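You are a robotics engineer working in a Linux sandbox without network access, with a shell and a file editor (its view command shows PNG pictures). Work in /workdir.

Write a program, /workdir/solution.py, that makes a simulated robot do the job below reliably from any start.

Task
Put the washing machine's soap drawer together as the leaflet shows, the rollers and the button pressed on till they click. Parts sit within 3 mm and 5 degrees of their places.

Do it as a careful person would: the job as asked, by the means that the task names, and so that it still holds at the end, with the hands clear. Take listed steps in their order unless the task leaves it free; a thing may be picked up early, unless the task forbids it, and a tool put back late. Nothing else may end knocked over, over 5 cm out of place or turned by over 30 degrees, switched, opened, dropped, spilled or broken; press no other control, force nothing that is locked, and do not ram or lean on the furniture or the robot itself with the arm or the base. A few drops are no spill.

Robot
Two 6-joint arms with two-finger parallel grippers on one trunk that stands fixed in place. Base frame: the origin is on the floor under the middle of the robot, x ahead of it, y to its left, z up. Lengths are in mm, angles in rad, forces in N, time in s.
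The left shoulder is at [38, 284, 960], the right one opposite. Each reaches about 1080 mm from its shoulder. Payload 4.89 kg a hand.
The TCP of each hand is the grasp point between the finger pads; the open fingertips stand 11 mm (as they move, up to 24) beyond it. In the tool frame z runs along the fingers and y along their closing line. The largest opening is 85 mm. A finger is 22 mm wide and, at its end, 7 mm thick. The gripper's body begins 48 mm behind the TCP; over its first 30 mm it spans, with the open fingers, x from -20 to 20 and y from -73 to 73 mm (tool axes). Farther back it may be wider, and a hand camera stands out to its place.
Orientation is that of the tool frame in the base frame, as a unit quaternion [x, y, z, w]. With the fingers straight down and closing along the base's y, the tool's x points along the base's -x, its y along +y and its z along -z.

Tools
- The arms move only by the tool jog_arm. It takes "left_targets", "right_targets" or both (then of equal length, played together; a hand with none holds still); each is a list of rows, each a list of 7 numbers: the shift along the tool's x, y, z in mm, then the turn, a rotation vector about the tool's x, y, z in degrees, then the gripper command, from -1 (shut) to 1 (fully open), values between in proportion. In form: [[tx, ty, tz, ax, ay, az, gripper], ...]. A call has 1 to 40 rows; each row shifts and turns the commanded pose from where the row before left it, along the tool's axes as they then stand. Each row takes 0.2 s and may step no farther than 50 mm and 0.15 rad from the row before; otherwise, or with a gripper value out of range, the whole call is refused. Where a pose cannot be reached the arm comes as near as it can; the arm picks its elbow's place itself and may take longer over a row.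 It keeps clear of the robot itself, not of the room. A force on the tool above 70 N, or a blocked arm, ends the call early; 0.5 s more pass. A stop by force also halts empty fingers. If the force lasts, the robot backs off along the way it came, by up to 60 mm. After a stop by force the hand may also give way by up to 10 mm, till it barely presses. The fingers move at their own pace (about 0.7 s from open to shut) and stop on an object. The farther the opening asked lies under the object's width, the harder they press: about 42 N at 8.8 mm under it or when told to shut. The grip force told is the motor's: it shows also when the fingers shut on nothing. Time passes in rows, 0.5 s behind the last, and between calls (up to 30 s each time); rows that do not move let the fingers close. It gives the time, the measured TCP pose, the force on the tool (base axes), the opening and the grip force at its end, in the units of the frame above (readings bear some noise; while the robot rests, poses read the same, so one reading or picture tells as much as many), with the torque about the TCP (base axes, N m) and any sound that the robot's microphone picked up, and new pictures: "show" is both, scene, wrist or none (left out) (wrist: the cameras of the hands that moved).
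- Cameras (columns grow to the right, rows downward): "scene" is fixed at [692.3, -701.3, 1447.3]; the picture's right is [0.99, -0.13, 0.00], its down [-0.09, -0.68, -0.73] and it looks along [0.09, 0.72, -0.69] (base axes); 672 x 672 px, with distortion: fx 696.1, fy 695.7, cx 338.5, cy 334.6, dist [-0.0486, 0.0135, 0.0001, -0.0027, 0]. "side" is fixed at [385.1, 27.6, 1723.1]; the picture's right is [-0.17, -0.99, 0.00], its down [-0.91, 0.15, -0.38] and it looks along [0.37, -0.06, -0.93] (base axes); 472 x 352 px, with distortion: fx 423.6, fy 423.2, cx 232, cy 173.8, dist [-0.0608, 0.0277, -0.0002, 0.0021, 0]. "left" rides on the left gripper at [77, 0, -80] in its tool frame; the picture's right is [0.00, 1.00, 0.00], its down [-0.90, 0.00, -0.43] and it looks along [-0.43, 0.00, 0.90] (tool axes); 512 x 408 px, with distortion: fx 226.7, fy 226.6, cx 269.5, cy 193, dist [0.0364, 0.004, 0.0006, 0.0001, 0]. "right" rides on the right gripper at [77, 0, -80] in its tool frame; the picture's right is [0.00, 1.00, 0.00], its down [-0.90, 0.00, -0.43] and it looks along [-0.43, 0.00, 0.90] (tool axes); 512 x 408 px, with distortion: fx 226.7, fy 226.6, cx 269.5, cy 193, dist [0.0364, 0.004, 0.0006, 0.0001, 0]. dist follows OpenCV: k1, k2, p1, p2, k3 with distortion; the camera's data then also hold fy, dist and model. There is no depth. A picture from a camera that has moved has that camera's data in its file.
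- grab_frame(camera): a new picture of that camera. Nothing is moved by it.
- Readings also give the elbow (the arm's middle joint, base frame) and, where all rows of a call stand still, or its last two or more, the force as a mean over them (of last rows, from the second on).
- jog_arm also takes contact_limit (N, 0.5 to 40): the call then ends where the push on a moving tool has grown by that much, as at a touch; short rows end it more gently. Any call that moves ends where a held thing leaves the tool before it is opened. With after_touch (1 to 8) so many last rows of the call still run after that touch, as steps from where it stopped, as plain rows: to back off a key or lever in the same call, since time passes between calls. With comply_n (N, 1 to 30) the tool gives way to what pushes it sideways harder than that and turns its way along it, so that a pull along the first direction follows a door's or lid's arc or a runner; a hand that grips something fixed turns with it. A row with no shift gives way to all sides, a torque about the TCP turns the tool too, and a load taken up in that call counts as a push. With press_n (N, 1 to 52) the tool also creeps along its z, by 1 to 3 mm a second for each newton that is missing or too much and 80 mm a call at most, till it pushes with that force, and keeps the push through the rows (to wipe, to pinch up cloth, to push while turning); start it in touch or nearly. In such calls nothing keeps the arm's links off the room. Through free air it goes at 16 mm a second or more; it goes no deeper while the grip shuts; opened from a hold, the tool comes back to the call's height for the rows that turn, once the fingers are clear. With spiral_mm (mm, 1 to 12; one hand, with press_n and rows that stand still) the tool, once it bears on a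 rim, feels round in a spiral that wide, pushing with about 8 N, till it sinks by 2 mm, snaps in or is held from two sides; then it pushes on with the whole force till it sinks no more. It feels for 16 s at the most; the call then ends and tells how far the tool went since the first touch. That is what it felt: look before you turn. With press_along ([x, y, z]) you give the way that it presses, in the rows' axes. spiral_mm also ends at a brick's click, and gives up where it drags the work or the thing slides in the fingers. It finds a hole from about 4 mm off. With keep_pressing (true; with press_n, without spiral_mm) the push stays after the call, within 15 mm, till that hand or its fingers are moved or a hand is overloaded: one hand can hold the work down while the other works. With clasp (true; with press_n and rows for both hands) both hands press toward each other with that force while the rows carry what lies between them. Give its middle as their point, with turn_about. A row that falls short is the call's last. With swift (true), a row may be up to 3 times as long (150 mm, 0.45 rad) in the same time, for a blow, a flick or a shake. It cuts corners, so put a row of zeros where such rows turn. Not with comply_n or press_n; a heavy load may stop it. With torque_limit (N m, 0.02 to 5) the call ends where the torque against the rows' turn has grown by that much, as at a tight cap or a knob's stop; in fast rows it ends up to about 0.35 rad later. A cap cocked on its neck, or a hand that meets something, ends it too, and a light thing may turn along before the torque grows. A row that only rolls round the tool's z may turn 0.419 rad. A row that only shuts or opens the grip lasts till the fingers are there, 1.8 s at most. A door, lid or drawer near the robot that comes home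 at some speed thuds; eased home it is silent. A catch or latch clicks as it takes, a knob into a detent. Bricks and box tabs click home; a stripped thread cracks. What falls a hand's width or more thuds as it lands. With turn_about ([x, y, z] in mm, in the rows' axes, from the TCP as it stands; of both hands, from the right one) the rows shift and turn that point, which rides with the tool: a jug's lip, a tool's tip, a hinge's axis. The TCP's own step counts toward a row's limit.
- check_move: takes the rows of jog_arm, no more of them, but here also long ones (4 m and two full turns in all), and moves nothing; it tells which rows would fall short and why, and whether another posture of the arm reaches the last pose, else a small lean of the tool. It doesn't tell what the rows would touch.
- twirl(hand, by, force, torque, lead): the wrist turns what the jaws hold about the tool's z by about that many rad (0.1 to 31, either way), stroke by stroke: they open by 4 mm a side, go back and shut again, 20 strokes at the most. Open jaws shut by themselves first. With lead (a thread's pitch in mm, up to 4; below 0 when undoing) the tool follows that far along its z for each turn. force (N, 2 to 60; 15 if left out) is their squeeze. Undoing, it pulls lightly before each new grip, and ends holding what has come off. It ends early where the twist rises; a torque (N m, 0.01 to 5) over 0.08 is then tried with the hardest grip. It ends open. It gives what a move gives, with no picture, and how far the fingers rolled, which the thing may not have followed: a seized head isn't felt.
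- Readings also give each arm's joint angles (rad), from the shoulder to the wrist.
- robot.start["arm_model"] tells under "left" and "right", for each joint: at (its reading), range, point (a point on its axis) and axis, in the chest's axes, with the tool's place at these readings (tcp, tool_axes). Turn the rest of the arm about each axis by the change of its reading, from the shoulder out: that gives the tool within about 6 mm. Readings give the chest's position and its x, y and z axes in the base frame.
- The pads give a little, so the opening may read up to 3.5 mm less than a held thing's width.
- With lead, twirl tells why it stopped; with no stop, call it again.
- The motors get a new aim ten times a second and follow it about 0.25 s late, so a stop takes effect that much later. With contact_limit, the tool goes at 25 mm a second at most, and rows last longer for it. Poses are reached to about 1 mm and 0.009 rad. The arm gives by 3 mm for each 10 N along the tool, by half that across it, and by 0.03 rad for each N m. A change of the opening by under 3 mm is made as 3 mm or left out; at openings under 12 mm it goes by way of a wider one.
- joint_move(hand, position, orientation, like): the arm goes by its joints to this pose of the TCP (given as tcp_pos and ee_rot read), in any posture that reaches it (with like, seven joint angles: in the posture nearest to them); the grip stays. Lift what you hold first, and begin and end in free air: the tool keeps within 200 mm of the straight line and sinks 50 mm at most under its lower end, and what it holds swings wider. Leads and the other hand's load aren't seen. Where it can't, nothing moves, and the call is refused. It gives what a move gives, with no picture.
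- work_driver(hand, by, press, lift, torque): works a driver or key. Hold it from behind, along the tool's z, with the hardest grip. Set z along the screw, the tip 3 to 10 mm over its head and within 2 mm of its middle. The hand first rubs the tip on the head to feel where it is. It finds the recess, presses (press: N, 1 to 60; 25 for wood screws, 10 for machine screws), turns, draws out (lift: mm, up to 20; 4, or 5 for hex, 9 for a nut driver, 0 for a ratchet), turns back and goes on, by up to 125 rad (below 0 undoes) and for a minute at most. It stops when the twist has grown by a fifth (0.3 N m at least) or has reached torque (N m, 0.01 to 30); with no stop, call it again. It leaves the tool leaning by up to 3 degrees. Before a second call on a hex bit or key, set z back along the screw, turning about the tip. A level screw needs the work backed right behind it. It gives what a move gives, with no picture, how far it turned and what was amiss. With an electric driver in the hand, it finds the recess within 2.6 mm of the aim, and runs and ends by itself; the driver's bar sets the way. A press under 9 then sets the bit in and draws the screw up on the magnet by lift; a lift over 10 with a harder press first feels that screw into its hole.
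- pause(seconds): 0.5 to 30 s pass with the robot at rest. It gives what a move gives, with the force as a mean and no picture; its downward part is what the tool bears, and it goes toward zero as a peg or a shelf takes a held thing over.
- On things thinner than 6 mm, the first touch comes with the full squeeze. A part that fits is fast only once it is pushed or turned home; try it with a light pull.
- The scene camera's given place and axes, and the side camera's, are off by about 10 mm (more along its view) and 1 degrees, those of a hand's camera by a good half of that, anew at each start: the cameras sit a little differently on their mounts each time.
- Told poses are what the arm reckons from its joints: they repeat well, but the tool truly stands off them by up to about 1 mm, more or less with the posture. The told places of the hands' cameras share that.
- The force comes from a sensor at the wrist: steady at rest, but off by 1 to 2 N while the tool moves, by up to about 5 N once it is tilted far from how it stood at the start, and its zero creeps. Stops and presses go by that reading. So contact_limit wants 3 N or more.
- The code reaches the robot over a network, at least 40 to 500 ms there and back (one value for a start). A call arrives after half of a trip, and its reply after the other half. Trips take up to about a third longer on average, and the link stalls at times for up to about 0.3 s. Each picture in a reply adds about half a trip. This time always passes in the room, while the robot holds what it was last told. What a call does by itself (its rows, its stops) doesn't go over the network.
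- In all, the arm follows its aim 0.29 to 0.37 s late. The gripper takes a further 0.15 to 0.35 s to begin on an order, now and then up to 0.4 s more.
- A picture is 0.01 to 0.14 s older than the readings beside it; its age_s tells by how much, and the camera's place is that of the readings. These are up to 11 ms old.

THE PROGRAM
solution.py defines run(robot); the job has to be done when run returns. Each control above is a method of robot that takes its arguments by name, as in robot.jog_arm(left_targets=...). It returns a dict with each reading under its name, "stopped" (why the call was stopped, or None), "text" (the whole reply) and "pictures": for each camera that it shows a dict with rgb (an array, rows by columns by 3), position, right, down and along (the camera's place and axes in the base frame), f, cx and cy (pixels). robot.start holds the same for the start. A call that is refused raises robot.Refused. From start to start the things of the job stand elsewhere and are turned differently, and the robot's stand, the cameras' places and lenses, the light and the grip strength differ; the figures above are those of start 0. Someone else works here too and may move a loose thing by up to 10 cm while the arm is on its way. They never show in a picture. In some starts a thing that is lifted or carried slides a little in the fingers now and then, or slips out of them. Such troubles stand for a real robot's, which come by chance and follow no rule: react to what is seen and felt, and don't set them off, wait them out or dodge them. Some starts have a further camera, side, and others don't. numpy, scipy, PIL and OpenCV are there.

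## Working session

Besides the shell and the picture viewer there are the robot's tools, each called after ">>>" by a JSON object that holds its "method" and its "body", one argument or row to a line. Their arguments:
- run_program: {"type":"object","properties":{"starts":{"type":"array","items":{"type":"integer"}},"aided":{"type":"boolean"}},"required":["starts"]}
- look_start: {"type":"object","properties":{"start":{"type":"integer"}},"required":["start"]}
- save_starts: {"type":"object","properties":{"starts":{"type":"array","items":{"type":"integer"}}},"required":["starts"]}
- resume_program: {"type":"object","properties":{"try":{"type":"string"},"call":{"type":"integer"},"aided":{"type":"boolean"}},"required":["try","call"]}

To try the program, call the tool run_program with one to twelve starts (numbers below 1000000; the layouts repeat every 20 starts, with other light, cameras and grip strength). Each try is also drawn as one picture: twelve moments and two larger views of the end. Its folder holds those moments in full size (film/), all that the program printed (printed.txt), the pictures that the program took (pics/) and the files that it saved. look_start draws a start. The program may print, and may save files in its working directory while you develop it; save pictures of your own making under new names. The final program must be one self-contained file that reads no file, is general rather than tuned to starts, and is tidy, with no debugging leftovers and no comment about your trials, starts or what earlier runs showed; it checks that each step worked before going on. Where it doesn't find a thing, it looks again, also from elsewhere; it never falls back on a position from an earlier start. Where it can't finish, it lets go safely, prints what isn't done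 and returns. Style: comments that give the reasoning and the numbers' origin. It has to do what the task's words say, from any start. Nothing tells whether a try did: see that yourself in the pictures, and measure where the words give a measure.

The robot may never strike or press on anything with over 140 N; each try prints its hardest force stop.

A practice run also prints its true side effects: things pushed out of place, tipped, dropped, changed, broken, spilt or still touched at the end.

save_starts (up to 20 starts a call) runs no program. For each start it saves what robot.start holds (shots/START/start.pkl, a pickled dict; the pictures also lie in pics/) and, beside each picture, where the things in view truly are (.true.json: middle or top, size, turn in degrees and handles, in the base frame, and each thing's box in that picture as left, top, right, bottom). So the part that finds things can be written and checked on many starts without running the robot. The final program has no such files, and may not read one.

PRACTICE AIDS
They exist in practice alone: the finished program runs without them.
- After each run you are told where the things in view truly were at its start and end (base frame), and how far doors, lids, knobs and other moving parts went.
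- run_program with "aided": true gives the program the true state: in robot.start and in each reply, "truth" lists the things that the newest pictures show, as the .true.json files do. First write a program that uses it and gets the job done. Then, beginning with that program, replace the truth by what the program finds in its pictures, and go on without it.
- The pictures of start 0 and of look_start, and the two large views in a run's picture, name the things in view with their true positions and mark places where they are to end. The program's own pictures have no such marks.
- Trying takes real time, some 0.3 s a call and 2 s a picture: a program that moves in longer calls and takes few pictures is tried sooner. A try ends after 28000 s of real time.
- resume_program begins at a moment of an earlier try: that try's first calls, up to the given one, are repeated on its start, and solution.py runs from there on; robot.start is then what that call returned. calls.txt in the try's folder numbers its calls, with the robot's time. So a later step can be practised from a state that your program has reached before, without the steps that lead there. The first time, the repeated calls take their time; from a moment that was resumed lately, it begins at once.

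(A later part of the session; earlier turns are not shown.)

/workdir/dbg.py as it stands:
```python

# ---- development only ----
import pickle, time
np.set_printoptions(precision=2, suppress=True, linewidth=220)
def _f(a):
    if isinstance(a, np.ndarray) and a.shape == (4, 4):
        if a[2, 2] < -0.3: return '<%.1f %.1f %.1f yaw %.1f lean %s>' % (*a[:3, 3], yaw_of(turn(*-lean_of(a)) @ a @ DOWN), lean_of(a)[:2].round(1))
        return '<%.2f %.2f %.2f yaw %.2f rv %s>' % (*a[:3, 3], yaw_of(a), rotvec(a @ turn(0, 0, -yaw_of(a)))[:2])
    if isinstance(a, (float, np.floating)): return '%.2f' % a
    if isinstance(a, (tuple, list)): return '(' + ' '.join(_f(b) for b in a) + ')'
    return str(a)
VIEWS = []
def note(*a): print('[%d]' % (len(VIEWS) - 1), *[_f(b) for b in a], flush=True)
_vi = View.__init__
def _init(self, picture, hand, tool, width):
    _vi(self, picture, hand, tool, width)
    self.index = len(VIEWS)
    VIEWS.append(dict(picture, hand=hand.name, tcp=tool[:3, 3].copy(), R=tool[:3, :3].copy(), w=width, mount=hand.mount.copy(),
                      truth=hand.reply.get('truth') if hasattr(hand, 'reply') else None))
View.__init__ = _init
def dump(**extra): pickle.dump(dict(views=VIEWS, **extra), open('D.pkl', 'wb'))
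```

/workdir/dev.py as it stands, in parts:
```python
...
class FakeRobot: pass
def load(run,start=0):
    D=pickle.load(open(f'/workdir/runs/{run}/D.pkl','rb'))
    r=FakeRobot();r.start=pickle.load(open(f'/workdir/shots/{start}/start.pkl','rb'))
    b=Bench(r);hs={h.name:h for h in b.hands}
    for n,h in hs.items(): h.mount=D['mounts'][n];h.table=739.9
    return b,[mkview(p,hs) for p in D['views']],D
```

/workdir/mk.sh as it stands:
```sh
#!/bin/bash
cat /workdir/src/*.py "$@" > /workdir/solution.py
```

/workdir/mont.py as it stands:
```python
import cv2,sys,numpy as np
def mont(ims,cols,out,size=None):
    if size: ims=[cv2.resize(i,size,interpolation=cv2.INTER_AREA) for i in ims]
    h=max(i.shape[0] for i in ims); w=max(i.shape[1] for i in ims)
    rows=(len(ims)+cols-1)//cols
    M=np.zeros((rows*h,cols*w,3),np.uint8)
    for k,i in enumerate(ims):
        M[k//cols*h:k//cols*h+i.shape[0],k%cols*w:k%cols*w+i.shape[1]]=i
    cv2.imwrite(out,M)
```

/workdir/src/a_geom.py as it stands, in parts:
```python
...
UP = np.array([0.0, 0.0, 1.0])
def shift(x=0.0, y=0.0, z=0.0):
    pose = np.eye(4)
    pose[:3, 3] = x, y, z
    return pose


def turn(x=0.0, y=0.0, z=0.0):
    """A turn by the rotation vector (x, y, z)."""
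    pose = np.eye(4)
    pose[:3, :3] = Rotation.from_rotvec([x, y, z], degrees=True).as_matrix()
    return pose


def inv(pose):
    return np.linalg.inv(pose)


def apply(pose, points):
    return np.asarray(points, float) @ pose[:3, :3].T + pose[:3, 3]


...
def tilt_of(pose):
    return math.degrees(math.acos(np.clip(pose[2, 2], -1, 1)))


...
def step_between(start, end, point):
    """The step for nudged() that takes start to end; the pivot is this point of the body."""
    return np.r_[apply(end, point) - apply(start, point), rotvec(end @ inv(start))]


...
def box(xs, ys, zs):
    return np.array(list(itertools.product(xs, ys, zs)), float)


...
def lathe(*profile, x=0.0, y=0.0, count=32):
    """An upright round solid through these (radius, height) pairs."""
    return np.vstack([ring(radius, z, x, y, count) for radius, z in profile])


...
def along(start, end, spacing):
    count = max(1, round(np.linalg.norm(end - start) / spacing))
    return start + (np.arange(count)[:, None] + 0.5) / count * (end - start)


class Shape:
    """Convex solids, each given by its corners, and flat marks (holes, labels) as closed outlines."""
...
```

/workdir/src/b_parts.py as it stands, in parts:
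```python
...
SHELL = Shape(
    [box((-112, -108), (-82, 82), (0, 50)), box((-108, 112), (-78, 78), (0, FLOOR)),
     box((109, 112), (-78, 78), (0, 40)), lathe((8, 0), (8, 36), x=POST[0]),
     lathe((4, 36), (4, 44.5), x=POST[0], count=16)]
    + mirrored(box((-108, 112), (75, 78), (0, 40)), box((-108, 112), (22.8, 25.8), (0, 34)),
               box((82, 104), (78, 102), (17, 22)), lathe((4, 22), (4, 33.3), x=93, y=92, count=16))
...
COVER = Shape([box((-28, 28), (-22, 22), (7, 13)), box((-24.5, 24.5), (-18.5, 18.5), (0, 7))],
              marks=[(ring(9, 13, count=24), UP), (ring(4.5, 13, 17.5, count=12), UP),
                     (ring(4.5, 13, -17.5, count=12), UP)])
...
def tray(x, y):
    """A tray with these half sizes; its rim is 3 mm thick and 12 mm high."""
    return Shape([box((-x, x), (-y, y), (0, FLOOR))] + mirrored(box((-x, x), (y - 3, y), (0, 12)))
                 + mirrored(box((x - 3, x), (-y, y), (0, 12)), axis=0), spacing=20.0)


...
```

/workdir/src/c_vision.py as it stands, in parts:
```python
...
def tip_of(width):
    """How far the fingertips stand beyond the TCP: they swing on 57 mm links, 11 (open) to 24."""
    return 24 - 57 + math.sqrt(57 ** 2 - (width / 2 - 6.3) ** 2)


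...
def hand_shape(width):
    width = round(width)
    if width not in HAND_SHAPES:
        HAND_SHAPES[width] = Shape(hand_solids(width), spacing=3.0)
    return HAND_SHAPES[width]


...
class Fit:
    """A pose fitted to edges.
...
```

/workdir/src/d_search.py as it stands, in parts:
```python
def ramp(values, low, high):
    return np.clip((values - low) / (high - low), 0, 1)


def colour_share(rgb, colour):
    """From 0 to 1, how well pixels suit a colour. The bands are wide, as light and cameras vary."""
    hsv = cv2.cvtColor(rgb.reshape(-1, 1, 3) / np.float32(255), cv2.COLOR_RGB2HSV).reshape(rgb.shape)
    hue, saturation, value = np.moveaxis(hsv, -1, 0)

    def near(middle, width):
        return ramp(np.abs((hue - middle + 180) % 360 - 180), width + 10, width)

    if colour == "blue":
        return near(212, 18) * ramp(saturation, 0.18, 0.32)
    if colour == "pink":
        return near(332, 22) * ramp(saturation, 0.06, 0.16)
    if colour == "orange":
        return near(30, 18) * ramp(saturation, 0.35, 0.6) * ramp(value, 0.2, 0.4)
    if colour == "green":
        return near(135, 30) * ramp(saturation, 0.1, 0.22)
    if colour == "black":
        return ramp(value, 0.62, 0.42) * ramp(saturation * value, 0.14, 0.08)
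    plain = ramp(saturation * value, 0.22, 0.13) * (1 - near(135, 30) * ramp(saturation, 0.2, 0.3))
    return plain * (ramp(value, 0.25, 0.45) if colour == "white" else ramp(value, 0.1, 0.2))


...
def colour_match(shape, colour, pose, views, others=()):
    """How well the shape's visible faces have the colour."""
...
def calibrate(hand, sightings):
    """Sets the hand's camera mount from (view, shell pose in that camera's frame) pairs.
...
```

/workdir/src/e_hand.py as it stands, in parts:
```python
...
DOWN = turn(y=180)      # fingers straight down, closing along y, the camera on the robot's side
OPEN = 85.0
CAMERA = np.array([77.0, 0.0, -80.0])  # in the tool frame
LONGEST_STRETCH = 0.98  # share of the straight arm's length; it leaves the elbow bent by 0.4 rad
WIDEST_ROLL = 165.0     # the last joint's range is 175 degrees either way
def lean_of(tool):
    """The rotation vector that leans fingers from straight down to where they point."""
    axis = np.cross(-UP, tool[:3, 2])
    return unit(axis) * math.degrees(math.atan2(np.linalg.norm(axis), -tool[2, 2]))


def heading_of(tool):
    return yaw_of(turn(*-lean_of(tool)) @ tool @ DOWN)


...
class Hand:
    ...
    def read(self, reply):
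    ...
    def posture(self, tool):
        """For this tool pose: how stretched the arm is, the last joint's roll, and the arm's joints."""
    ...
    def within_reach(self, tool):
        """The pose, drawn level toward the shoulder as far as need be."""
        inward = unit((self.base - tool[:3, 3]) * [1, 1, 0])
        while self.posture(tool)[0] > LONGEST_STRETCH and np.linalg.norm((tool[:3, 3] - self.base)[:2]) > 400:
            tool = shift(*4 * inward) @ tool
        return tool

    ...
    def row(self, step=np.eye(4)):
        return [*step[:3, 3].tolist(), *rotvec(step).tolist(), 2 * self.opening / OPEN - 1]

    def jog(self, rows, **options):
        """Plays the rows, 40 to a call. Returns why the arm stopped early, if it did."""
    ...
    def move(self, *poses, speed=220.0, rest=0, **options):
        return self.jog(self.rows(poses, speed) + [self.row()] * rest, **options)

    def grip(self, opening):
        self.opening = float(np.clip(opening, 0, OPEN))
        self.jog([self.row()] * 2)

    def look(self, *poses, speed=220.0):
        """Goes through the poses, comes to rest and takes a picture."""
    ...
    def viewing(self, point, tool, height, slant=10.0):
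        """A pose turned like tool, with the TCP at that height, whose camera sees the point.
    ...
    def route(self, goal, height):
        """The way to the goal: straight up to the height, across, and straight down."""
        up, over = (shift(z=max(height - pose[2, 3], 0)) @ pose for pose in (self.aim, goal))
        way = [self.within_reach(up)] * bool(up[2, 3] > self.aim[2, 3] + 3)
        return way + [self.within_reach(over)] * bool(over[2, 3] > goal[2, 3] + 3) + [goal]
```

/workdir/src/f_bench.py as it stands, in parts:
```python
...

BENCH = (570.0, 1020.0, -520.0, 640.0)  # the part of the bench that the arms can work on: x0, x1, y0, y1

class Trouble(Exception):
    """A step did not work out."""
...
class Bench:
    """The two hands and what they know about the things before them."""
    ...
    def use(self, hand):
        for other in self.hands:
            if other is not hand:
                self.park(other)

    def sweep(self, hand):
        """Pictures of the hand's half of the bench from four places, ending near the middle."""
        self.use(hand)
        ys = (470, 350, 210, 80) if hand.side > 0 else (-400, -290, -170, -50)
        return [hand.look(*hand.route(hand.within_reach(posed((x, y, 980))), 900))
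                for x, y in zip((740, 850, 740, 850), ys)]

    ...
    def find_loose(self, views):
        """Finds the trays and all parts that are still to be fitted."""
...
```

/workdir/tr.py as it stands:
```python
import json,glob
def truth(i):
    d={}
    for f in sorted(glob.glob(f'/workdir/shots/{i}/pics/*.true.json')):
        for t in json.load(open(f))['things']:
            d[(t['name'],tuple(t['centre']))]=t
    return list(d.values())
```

View /workdir/v/a.png

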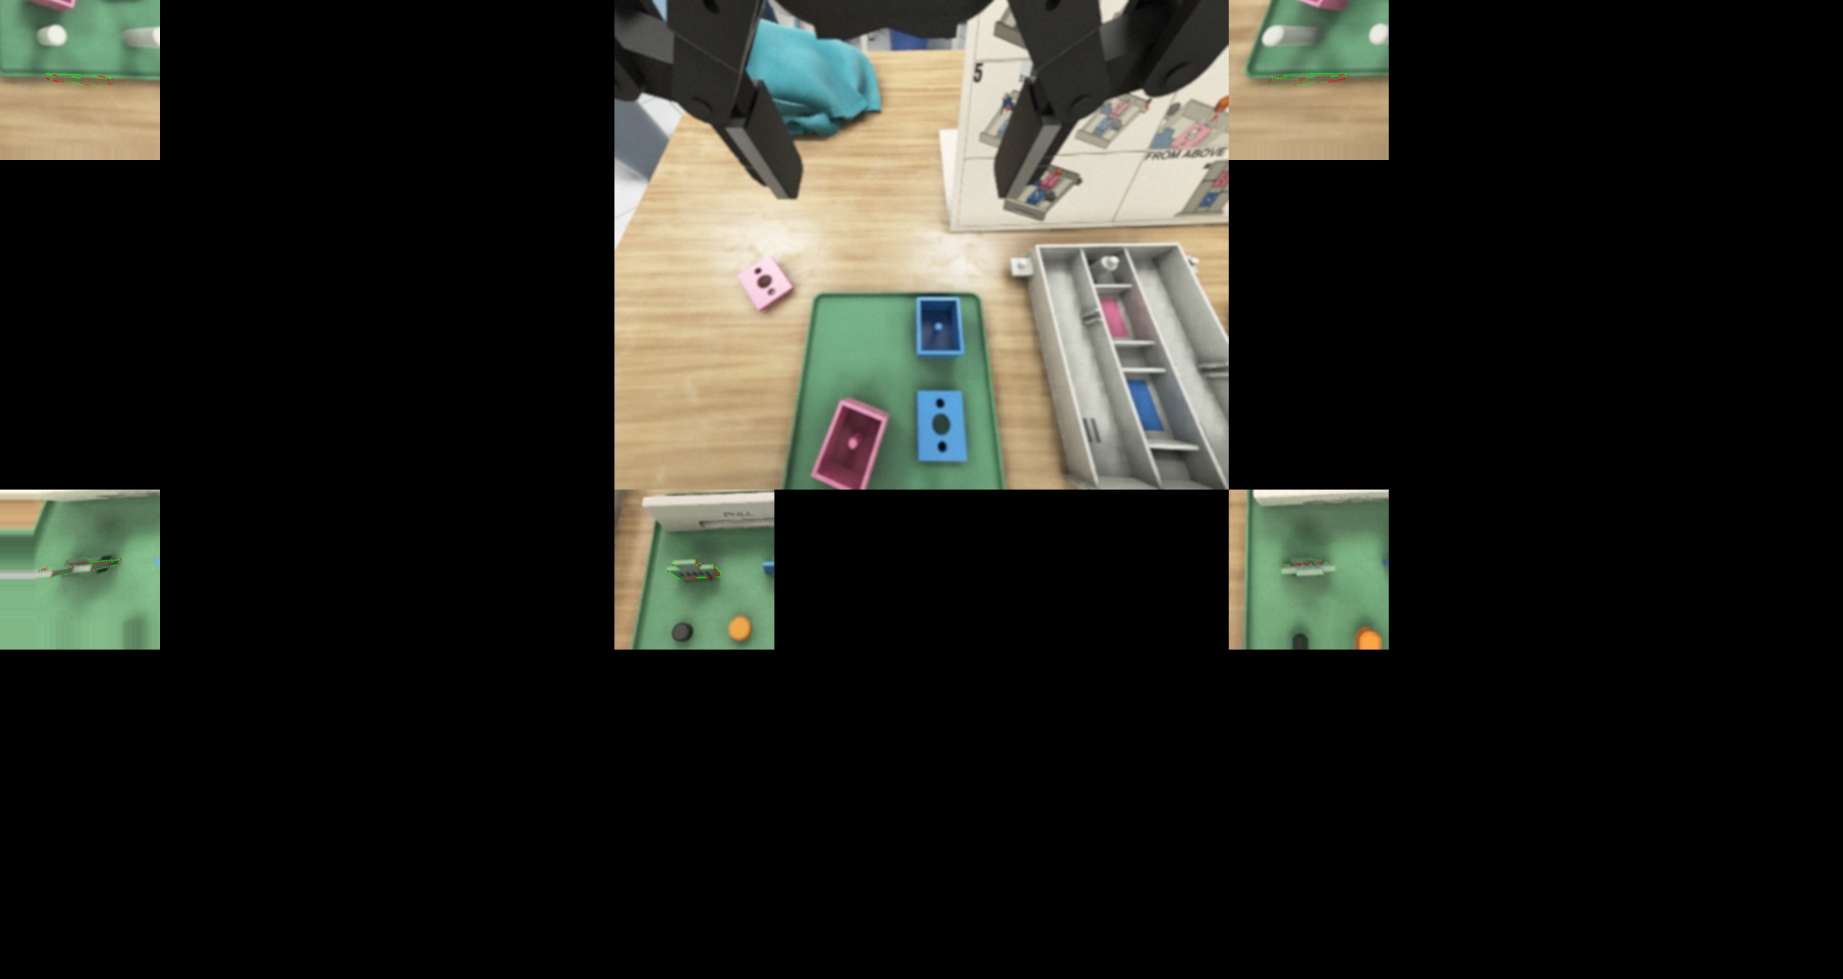

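```bash
cd /workdir && python - <<'EOF'
s=open('src/d_search.py').read()
s=s.replace('''    plain = ramp(saturation * value, 0.22, 0.13) * (1 - near(135, 30) * ramp(saturation, 0.2, 0.3))
    return plain * (ramp(value, 0.25, 0.45) if colour == "white" else ramp(value, 0.1, 0.2))
''','''    if colour == "grey":
        return ramp(saturation, 0.32, 0.2) * ramp(value, 0.1, 0.2) * ramp(value, 0.95, 0.8)
    return ramp(saturation * value, 0.22, 0.13) * ramp(saturation, 0.4, 0.28) * ramp(value, 0.25, 0.45)
''')
open('src/d_search.py','w').write(s)
s=open('src/f_bench.py').read()
s=s.replace('BENCH = (570.0,','BENCH = (540.0,')
s=s.replace('''from four places, ending near the middle."""''','''from five places, ending near the middle."""''')
s=s.replace('''        ys = (470, 350, 210, 80) if hand.side > 0 else (-400, -290, -170, -50)
''','''        ys = (450, 400, 270, 140, 80) if hand.side > 0 else (-380, -340, -230, -110, -50)
''').replace('zip((740, 850, 740, 850), ys)','zip((640, 860, 760, 640, 850), ys)')
open('src/f_bench.py','w').write(s)
EOF
cat > src/g_plan.py <<'EOF'

# ---------------------------------------------------------------------------
# Choosing a grasp
# ---------------------------------------------------------------------------

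GAP = 6.0  # room on either side of a part while the fingers come down or leave
ARM = Shape([box((50, 100), (-26, 26), (-112, -60)), lathe((45, -110), (60, -130), (60, -220), count=12)], spacing=5.0)


def clearance(tool, width, solids, table):
    """The least room (mm) between the gripper with its camera, and the bench with the solids on it."""
    shape = hand_shape(width)
    points = apply(tool, np.vstack([shape.points, shape.skin, ARM.points, ARM.skin]))
    room = points[:, 2].min() - table
    for shape, pose in solids:
        corners = apply(pose, shape.corners)
        near = points[((points > corners.min(0) - 8) & (points < corners.max(0) + 8)).all(1)]
        if len(near):
            room = min(room, -shape.depth(apply(inv(pose), near)).max())
    return room


def grasps(part):
    """(cost, tool pose in the part's frame, width): deep and upright ones cost least.

    The fingers may pitch about their closing line, which takes the wrist nearer to the shoulder.
    """
    for point, closing, width in part.pinches:
        for sign in (1,) if part.fold > 1 else (1, -1):
            facing = turn(z=math.degrees(math.atan2(-sign * closing[0], sign * closing[1]))) @ DOWN
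            for pitch in range(-40, 41, 8):
                for depth in (13, 10, 7.5, 5.5, 4):
                    # The lower corner of a pitched fingertip goes that deep below the pinch point.
                    beyond = (depth - 11 * abs(math.sin(math.radians(pitch)))) / math.cos(math.radians(pitch))
                    if beyond > -1:
                        tool = shift(*point) @ facing @ turn(y=pitch) @ shift(z=beyond - tip_of(width))
                        yield abs(pitch) / 12 + 10 / (beyond + 4), tool, width


class Plan:
    """One hand's way to take a part and to set it down: the part goes to host.pose @ seat."""

    def __init__(self, hand, grasp, width, pick_turn, seat, short):
        self.hand, self.grasp, self.width = hand, grasp, width
        self.pick_turn, self.seat, self.short = pick_turn, seat, short


def pose_cost(bench, hand, tool):
    """Infinite out of reach, and high with a stretched arm, a wound-up wrist or the camera far ahead."""
    stretch, roll, _ = hand.posture(shift(z=30) @ tool)
    if stretch > LONGEST_STRETCH - 0.006 or abs(roll) > WIDEST_ROLL - 5:
        return math.inf
    # The leaflet stands close behind the things and slopes away by over 0.6 mm for each mm of height.
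    camera = apply(tool, CAMERA)
    ahead = camera[0] + 25 - tool[0, 3] - 0.6 * (camera[2] - 25 - hand.table)
    return 25 * max(stretch - 0.93, 0) + (roll / 120) ** 2 + max(ahead - 25, 0) / 12


def best_turn(bench, hand, part, pose, grasp, width, solids, shorts=(0,)):
    """The cheapest of the part's like poses for this grasp: (cost, turn, how far short to let go)."""
    options = sorted((pose_cost(bench, hand, pose @ like @ grasp) + short / 4, k, short)
                     for k, like in enumerate(part.turns) for short in shorts)
    best = (math.inf, None, 0)
    for cost, k, short in options:
        if cost >= best[0]:
            break
        tool = shift(z=short) @ pose @ part.turns[k] @ grasp
        room = clearance(tool, width + 2 * GAP, solids, hand.table)
        if room > 1:
            room = min(room, clearance(tool, width, solids, hand.table))
        if room > 1 and cost + 4 / room - 1 < best[0]:
            best = (cost + max(4 / room - 1, 0), part.turns[k], short)
    return best


def choose_plan(bench, part, hands):
    """The cheapest plan that is in reach and clear of everything at both ends, or None."""
    solids = bench.solids(part) + bench.trays
    seat = part.host.pose @ part.seat
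    shorts = sorted({0, min(2.5, part.spare), part.spare / 2, part.spare})
    best, least = None, math.inf
    for cost, grasp, width in sorted(grasps(part), key=lambda option: option[0]):
        for hand in hands:
            if cost >= least:
                return best
            pick_cost, pick_turn, _ = best_turn(bench, hand, part, part.pose, grasp, width, solids)
            if cost + pick_cost < least:
                place_cost, place_turn, short = best_turn(bench, hand, part, seat, grasp, width, solids, shorts)
                if cost + pick_cost + place_cost < least:
                    least = cost + pick_cost + place_cost
                    best = Plan(hand, grasp, width, pick_turn, part.seat @ place_turn, short)
                    best.cost = least
    return best
EOF
cat > t6.py <<'EOF'
from dev import *
from tr import truth
def scene(i):
    r=FakeRobot();r.start=pickle.load(open(f'/workdir/shots/{i}/start.pkl','rb'));b=Bench(r);T=truth(i)
    def pose(t,shape): return shift(*t['centre'])@turn(z=t['yaw']+90)@shift(*-shape.middle)
    get=lambda w:[t for t in T if all(x in t['name'] for x in w.split())]
    b.shell.pose=pose(get('shell')[0],SHELL)
    for n,s in (('cup',tray(120,100)),('panel tray',tray(110,110))):
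        for t in get(n): b.trays.append((s,shift(*t['centre'][:2],740)@turn(z=t['yaw']+90)))
    for p,w,k in zip(b.parts,['pink insert','blue insert','tube','tube','pink cover','blue cover','comb','flap','roller','roller','button','front panel'],[0,0,0,1,0,0,0,0,0,1,0,0]):
        p.pose=pose(get(w)[k],p.shape)
        if p.shape is COVER: p.pose[2,3]+=.5
    return b
if __name__=='__main__':
  for i in map(int,sys.argv[1:]):
    b=scene(i);t0=time.time();s=''
    for p in b.parts:
        pl=choose_plan(b,p,b.hands)
        if pl is None: s+=' | %s NONE'%p.name
        else:
            tip=apply(pl.grasp,box((-11,11),(0,),(tip_of(pl.width),)))[:,2].min()
            s+=' | %s%s w%d p%.0f z%.0f s%.0f c%.1f y%.0f,%.0f'%(p.name[0]+p.name.split()[-1][:2],pl.hand.name[0].upper(),pl.width,np.linalg.norm(lean_of(pl.grasp)),tip,pl.short,pl.cost,heading_of(p.pose@pl.pick_turn@pl.grasp),heading_of(p.host.pose@pl.seat@pl.grasp))
        p.pose=p.host.pose@p.seat;p.fitted=True
    print(i,'%.0fs'%(time.time()-t0),s)
EOF
python t6.py 12 9 18 19 0 15 1 4 10
```

```text
12 3s  | pinL w44 p0 z34 s0 c1.3 y4,-1 | binL w44 p0 z34 s0 c1.3 y4,-1 | ptuL w16 p0 z47 s0 c0.9 y-11,-16 | btuL w16 p0 z47 s0 c0.9 y4,-16 | pcoL w44 p0 z6 s5 c3.0 y86,-1 | bcoL w44 p0 z6 s5 c2.5 y4,-1 | ccoR w4 p0 z37 s0 c1.5 y98,89 | fflR w4 p0 z37 s0 c1.3 y-82,89 | lroL w18 p0 z4 s0 c1.9 y-37,-91 | rroR w18 p0 z4 s0 c1.8 y-7,89 | bbuR w22 p0 z4 s0 c1.5 y8,-1 | ppaR w12 p0 z54 s0 c1.7 y98,89
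9 7s  | pinL w44 p16 z34 s0 c3.9 y-26,-5 | binL w44 p0 z34 s0 c1.7 y-7,-5 | ptuR w16 p16 z44 s0 c2.4 y38,10 | btuL w16 p0 z44 s0 c1.1 y-7,-5 | pcoL w44 p16 z6 s5 c5.1 y12,-5 | bcoL w44 p0 z6 s5 c2.7 y-7,-5 | ccoR w4 p0 z37 s0 c1.5 y92,85 | fflR w4 p24 z37 s0 c4.3 y-88,85 | left roller NONE | rroR w18 p16 z4 s0 c4.8 y2,85 | bbuR w22 p16 z4 s0 c3.7 y2,10 | ppaR w12 p0 z54 s0 c2.8 y92,85
18 7s  | pinL w44 p8 z34 s0 c3.3 y-28,-6 | binL w44 p8 z34 s0 c2.3 y0,-6 | ptuL w16 p16 z44 s0 c2.4 y-15,-21 | btuL w16 p0 z47 s0 c0.9 y0,-21 | pcoL w44 p8 z6 s5 c4.5 y19,-6 | bcoL w44 p0 z6 s5 c2.5 y0,-6 | ccoR w4 p0 z37 s0 c1.4 y92,84 | fflR w4 p16 z37 s0 c3.7 y-88,84 | left roller NONE | rroR w18 p8 z4 s0 c3.8 y2,84 | bbuR w22 p16 z4 s0 c3.4 y2,9 | ppaR w12 p0 z54 s0 c1.7 y92,84
19 8s  | pinL w44 p16 z34 s0 c3.8 y6,2 | binL w44 p0 z34 s0 c1.4 y6,2 | ptuR w16 p8 z46 s0 c1.9 y36,17 | btuL w16 p0 z47 s0 c1.1 y-9,-28 | pcoL w44 p16 z6 s5 c5.1 y6,2 | bcoL w44 p0 z6 s5 c2.7 y6,2 | ccoR w4 p0 z37 s0 c1.5 y-83,92 | fflR w4 p16 z37 s0 c3.9 y-83,92 | lroL w18 p32 z4 s0 c6.8 y-38,-88 | rroR w18 p32 z5 s0 c6.9 y-8,-88 | bbuR w22 p16 z4 s0 c3.5 y7,17 | ppaR w12 p0 z54 s0 c1.9 y97,92
0 7s  | pinL w44 p8 z34 s0 c2.7 y2,1 | binL w44 p0 z34 s0 c1.3 y-5,1 | ptuR w16 p0 z44 s0 c1.3 y40,1 | btuL w16 p0 z47 s0 c0.9 y-5,-29 | pcoL w44 p8 z6 s5 c4.0 y-5,1 | bcoL w44 p0 z6 s5 c2.5 y-5,1 | ccoR w4 p0 z37 s0 c1.5 y89,91 | fflR w4 p0 z37 s0 c2.4 y-91,91 | lroL w18 p16 z4 s0 c4.5 y-31,-89 | rroR w18 p0 z4 s0 c2.8 y-1,91 | bbuR w22 p8 z4 s0 c2.7 y-1,16 | ppaR w12 p0 z54 s0 c1.8 y89,91
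15 6s  | pinL w44 p0 z34 s0 c1.3 y-19,0 | binL w44 p0 z34 s0 c1.3 y0,0 | ptuL w16 p0 z44 s0 c0.9 y0,0 | btuL w16 p0 z47 s0 c0.9 y15,-15 | pcoL w44 p0 z6 s5 c2.5 y39,0 | bcoL w44 p0 z6 s5 c2.5 y0,0 | ccoL w4 p0 z37 s0 c1.2 y-87,-90 | fflL w4 p8 z37 s0 c2.7 y-87,-90 | lroL w18 p0 z4 s0 c1.9 y-27,-90 | rroR w18 p32 z4 s0 c6.6 y3,90 | bbuL w22 p0 z4 s0 c1.9 y-27,0 | ppaR w12 p0 z54 s0 c1.6 y93,90
1 3s  | pinL w56 p0 z28 s0 c1.1 y83,1 | binL w56 p0 z28 s0 c1.2 y-90,1 | ptuL w16 p0 z41 s0 c0.7 y0,1 | btuL w16 p0 z41 s0 c0.7 y0,1 | pcoL w44 p0 z6 s5 c3.2 y75,-89 | bcoL w44 p0 z6 s5 c2.9 y0,-89 | ccoR w4 p0 z37 s0 c1.1 y86,1 | fflR w4 p0 z37 s0 c1.1 y86,1 | lroR w18 p0 z4 s0 c1.4 y11,1 | rroR w18 p0 z4 s0 c1.4 y-4,1 | bbuR w22 p0 z4 s0 c1.4 y11,91 | ppaR w12 p0 z54 s0 c1.4 y86,1
4 3s  | pinL w44 p0 z34 s0 c1.3 y33,-10 | binL w44 p0 z34 s0 c1.3 y0,-10 | ptuL w16 p0 z44 s0 c0.9 y0,-10 | btuL w16 p0 z44 s0 c0.9 y0,-10 | pcoL w44 p0 z6 s5 c2.5 y0,-10 | bcoL w44 p0 z6 s5 c2.5 y0,-10 | ccoR w4 p8 z37 s0 c2.0 y90,80 | fflR w4 p0 z37 s0 c1.3 y90,80 | lroR w18 p0 z4 s0 c1.6 y15,80 | rroR w18 p0 z4 s0 c1.5 y0,80 | bbuR w22 p0 z4 s0 c1.2 y15,-10 | ppaR w12 p16 z54 s0 c4.3 y-90,80
10 3s  | pinL w56 p0 z28 s0 c1.0 y37,-82 | binL w44 p0 z34 s0 c1.5 y0,8 | ptuL w16 p0 z47 s0 c0.9 y-15,-22 | btuL w16 p0 z47 s0 c1.2 y0,-22 | pcoL w44 p0 z6 s5 c2.8 y48,8 | bcoL w44 p0 z6 s5 c2.8 y0,8 | ccoR w4 p0 z37 s0 c1.5 y89,98 | fflR w4 p0 z37 s0 c1.6 y-91,98 | lroR w18 p0 z4 s0 c1.9 y-1,98 | rroR w18 p0 z4 s0 c1.7 y-1,98 | bbuR w22 p0 z4 s0 c1.1 y-1,8 | ppaR w12 p16 z54 s0 c4.4 y89,-82
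```

```bash
cd /workdir && cat > src/h_job.py <<'EOF'

# ---------------------------------------------------------------------------
# The job
# ---------------------------------------------------------------------------

CLEAR = 88.0  # the tallest thing, the panel on its tray, is 72 high


def lowest(shape, pose):
    return apply(pose, shape.corners)[:, 2].min()


class Job(Bench):

    def survey(self):
        views = []
        for hand in self.hands:
            sweep = self.sweep(hand)
            self.calibrate(hand, sweep)
            views += sweep
        self.find_loose(views)

    def set_pose(self, thing, pose):
        """Notes a thing's pose; what is fitted in it goes along."""
        for part in self.parts:
            if part.fitted and part.host is thing:
                self.set_pose(part, pose @ inv(thing.pose) @ part.pose)
        thing.pose = pose

    def travel(self, hand, goal, below=35.0):
        """The way to the goal, with what hangs so far below the TCP passing over everything."""
        return hand.route(goal, hand.table + CLEAR + below)

    def refit_shell(self, views, held=()):
        others = [(part.shape, part.pose) for part in self.parts if part.fitted] + list(held)
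        fit = Fit(SHELL, self.shell.pose, views, (3, 3, 1, 0.15, 0.15, 1.5), (5, 3, 2), others)
        note("shell", fit.quality, fit.count, step_between(self.shell.pose, fit.pose, SHELL.middle))
        if fit.quality < 0.55:
            raise Trouble("the shell is not where it was")
        self.set_pose(self.shell, fit.pose)

    def refit_fitted(self, part, views, held=()):
        fit = Fit(part.shape, part.pose, views, (1, 1, 0.3, 0.1, 0.1, 1.5), (3, 2), self.solids(part) + list(held))
        note("host", part.name, fit.quality, fit.count, inv(part.host.pose) @ fit.pose)
        if fit.quality > 0.5:
            self.set_pose(part, fit.pose)

    def refit_held(self, part, held, view, sigma):
        """The part's pose in the tool frame, from a picture."""
        fit = Fit(part.shape, view.tool @ held, [view], sigma, (6, 3, 2), axes=view.tool[:3, :3])
        now = inv(view.tool) @ fit.pose
        note("held", fit.quality, fit.count, colour_match(part.shape, part.colour, fit.pose, [view]),
             step_between(held, now, apply(inv(held), np.zeros(3))), view.width)
        return now

    def pick(self, part, plan):
        hand = plan.hand
        self.use(hand)
        hand.opening = OPEN
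        grasp = plan.pick_turn @ plan.grasp
        middle = apply(part.pose, part.shape.middle)
        views = [hand.look(*self.travel(hand, hand.viewing(middle, part.pose @ grasp, hand.table + 125, slant=14)))]
        for _ in range(2):
            fit = self.fit(part, part.pose, views)
            note("pick", part.name, fit.merit, fit.count, fit.pose)
            if fit.merit < 0.5:
                raise Trouble("the %s is not where it was" % part.name)
            part.pose = fit.pose
            rise = apply(part.pose, part.shape.corners)[:, 2].max() + 30 - (part.pose @ grasp)[2, 3]
            if len(views) == 1:
                views.append(hand.look(*self.travel(hand, shift(z=rise) @ part.pose @ grasp)))
        hand.opening = plan.width + 2 * GAP
        hand.move(shift(z=rise) @ part.pose @ grasp, rest=3)
        stopped = hand.move(part.pose @ grasp, speed=25, contact_limit=5)
        note("down", stopped, step_between(part.pose @ grasp, hand.tool, np.zeros(3)), hand.force)
        if stopped:
            raise Trouble("the fingers met something")
        hand.grip(plan.width - 10)
        note("gripped", hand.width, hand.squeeze, hand.force)
        if not plan.width - 4.5 < hand.width < plan.width + 1.5:
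            raise Trouble("the %s is not in the fingers" % part.name)
        held = inv(plan.grasp)
        lift = hand.table + CLEAR - lowest(part.shape, part.pose)
        part.pose = None
        stopped = hand.move(shift(z=20) @ hand.aim, speed=50)
        view = hand.look(hand.within_reach(shift(z=lift - 20) @ hand.aim))
        note("lifted", stopped, hand.reply["stopped"], hand.force)
        return self.refit_held(part, held, view, (1.5, 0.7, 1.5, 1, 2, 0.7))

    def place(self, part, plan, held):
        hand = plan.hand
        below = hand.tool[2, 3] - lowest(part.shape, hand.tool @ held)

        def over_seat(height):
            return shift(z=height) @ part.host.pose @ plan.seat @ inv(held)

        views = []
        for height in (max(part.entry + 15, hand.table + CLEAR - (part.host.pose @ part.seat)[2, 3]), part.entry + 5):
            view = hand.look(*self.travel(hand, hand.within_reach(over_seat(height)), below)) if not views else hand.look(over_seat(height), speed=80)
            views = [view]
            held = self.refit_held(part, held, view, (0.7, 0.3, 0.7, 0.3, 1.0, 0.3))
            occluder = [(part.shape, view.tool @ held)]
            self.refit_shell(views, occluder)
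            if part.host is not self.shell:
                self.refit_fitted(part.host, views, occluder)
        hand.move(over_seat(part.entry + 4), speed=25, rest=1)
        stopped = hand.move(over_seat(-2), speed=15, contact_limit=6)
        off = inv(part.host.pose @ plan.seat) @ hand.tool @ held
        note("lowered", stopped, off, hand.force, hand.reply["text"] if part.clicks else "")
        view = hand.look()
        held = self.refit_held(part, held, view, (0.7, 0.3, 0.7, 0.3, 1.0, 0.3))
        self.refit_shell([view], [(part.shape, view.tool @ held)])
        if part.clicks:
            for force in (10, 20, 35, 50):
                hand.jog([hand.row()] * 8, press_n=force, press_along=(hand.aim[:3, :3].T @ -UP).tolist())
                note("press", force, inv(part.host.pose @ plan.seat) @ hand.tool @ held, hand.force, hand.reply["text"])
                text = hand.reply["text"]
                view = hand.look()
                held = self.refit_held(part, held, view, (0.7, 0.3, 2, 0.3, 1.0, 0.3))
                fit = Fit(SHELL, self.shell.pose, [view], (5, 5, 5, 5, 5, 2), (8, 5, 3, 2))
                note("shell now", fit.quality, fit.pose)
                if "click" in text or tilt_of(fit.pose) > 3:
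                    break
        part.pose = hand.tool @ held
        hand.grip(plan.width + 2 * GAP)
        hand.move(hand.within_reach(shift(z=45) @ hand.aim), speed=80)
        part.pose = part.host.pose @ plan.seat
        self.verify(part, hand)

    def verify(self, part, hand):
        hand.opening = OPEN
        middle = apply(part.pose, part.shape.middle)
        views = [hand.look(*self.travel(hand, hand.viewing(middle, hand.aim, hand.table + 130, slant=slant)))
                 for slant in (32, 5)]
        self.refit_shell(views, [(part.shape, part.pose)])
        fit = Fit(part.shape, part.host.pose @ part.seat, views, (2, 2, 4, 3, 3, 3), (6, 3, 2), self.solids(part))
        note("verify", part.name, fit.quality, fit.count, inv(part.host.pose @ part.seat) @ fit.pose)
        part.pose, part.fitted = fit.pose, True
EOF
cat > exp3.py <<'EOF'
def run(robot):
    b=Job(robot)
    try:
        b.survey();s0=b.shell.pose
        for p in b.parts:
            plan=choose_plan(b,p,b.hands);note('=====',p.name,plan.hand.name,plan.cost,plan.grasp)
            b.place(p,plan,b.pick(p,plan))
    except Trouble as e: print('TROUBLE',e)
    finally:
        dump(mounts={h.name:h.mount for h in b.hands},shell=b.shell.pose,shell0=s0)
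EOF
sed -i 's/^def note(\*a): print(\(.*\), flush=True)/def note(*a): print(\1, file=LOG, flush=True)/; s/^VIEWS = \[\]/VIEWS = []\nLOG = open("log.txt", "w")/' dbg.py; grep -n "LOG" dbg.py; ./mk.sh dbg.py exp3.py
```

```text
13:LOG = open("log.txt", "w")
14:def note(*a): print('[%d]' % (len(VIEWS) - 1), *[_f(b) for b in a], file=LOG, flush=True)
```

>>> {"method": "run_program", "body": {
  "starts": [12]
}}

```text
start 12: the program ran to its end; ended at 316 s after 126 calls; force stops 0; side effects: none; picture: runs/007_start12/film.png
truly, at the start (base frame, mm): soap drawer shell middle [729.0, 17.0, 765.0], turned -91.0 degrees; blue softener insert middle [814.0, 219.0, 766.0], turned -86.0 degrees; white siphon tube middle [656.0, 208.0, 774.0], turned -86.0 degrees; blue softener cover middle [726.0, 213.0, 750.0], turned -86.0 degrees; pink bleach insert middle [807.0, 309.0, 766.0], turned -86.0 degrees; white siphon tube middle [650.0, 298.0, 774.0], turned -86.0 degrees; pink bleach cover middle [731.0, 322.0, 750.0], turned -4.0 degrees; blue liquid flap middle [759.0, -283.0, 772.0], turned -82.0 degrees; grey prewash comb middle [746.0, -184.0, 772.0], turned -82.0 degrees; white front panel middle [821.0, -225.0, 778.0], turned -82.0 degrees; black guide roller middle [685.0, -182.0, 751.0], turned -82.0 degrees; black guide roller middle [701.0, -301.0, 751.0], turned -82.0 degrees; orange release button middle [693.0, -242.0, 752.0], turned -82.0 degrees; panel tray middle [753.0, -234.0, 749.0], turned -82.0 degrees; cup tray middle [737.0, 259.0, 746.0], turned -86.0 degrees
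truly, at the end (base frame, mm): soap drawer shell middle [726.0, 15.0, 765.0], turned -91.0 degrees; blue softener insert middle [676.0, 15.0, 767.0], turned -91.0 degrees; white siphon tube middle [739.0, -2.0, 803.0], turned -79.0 degrees; blue softener cover middle [678.0, 15.0, 806.0], turned -91.0 degrees; pink bleach insert middle [761.0, 13.0, 777.0], turned -91.0 degrees; white siphon tube middle [677.0, 16.0, 781.0], turned -104.0 degrees; pink bleach cover middle [762.0, 16.0, 814.0], turned -91.0 degrees; blue liquid flap middle [759.0, -283.0, 772.0], turned -82.0 degrees; grey prewash comb middle [746.0, -184.0, 772.0], turned -82.0 degrees; white front panel middle [821.0, -225.0, 778.0], turned -82.0 degrees; black guide roller middle [685.0, -182.0, 751.0], turned -82.0 degrees; black guide roller middle [701.0, -301.0, 751.0], turned -82.0 degrees; orange release button middle [693.0, -242.0, 752.0], turned -82.0 degrees; panel tray middle [753.0, -234.0, 749.0], turned -82.0 degrees
TROUBLE the comb is not where it was
```

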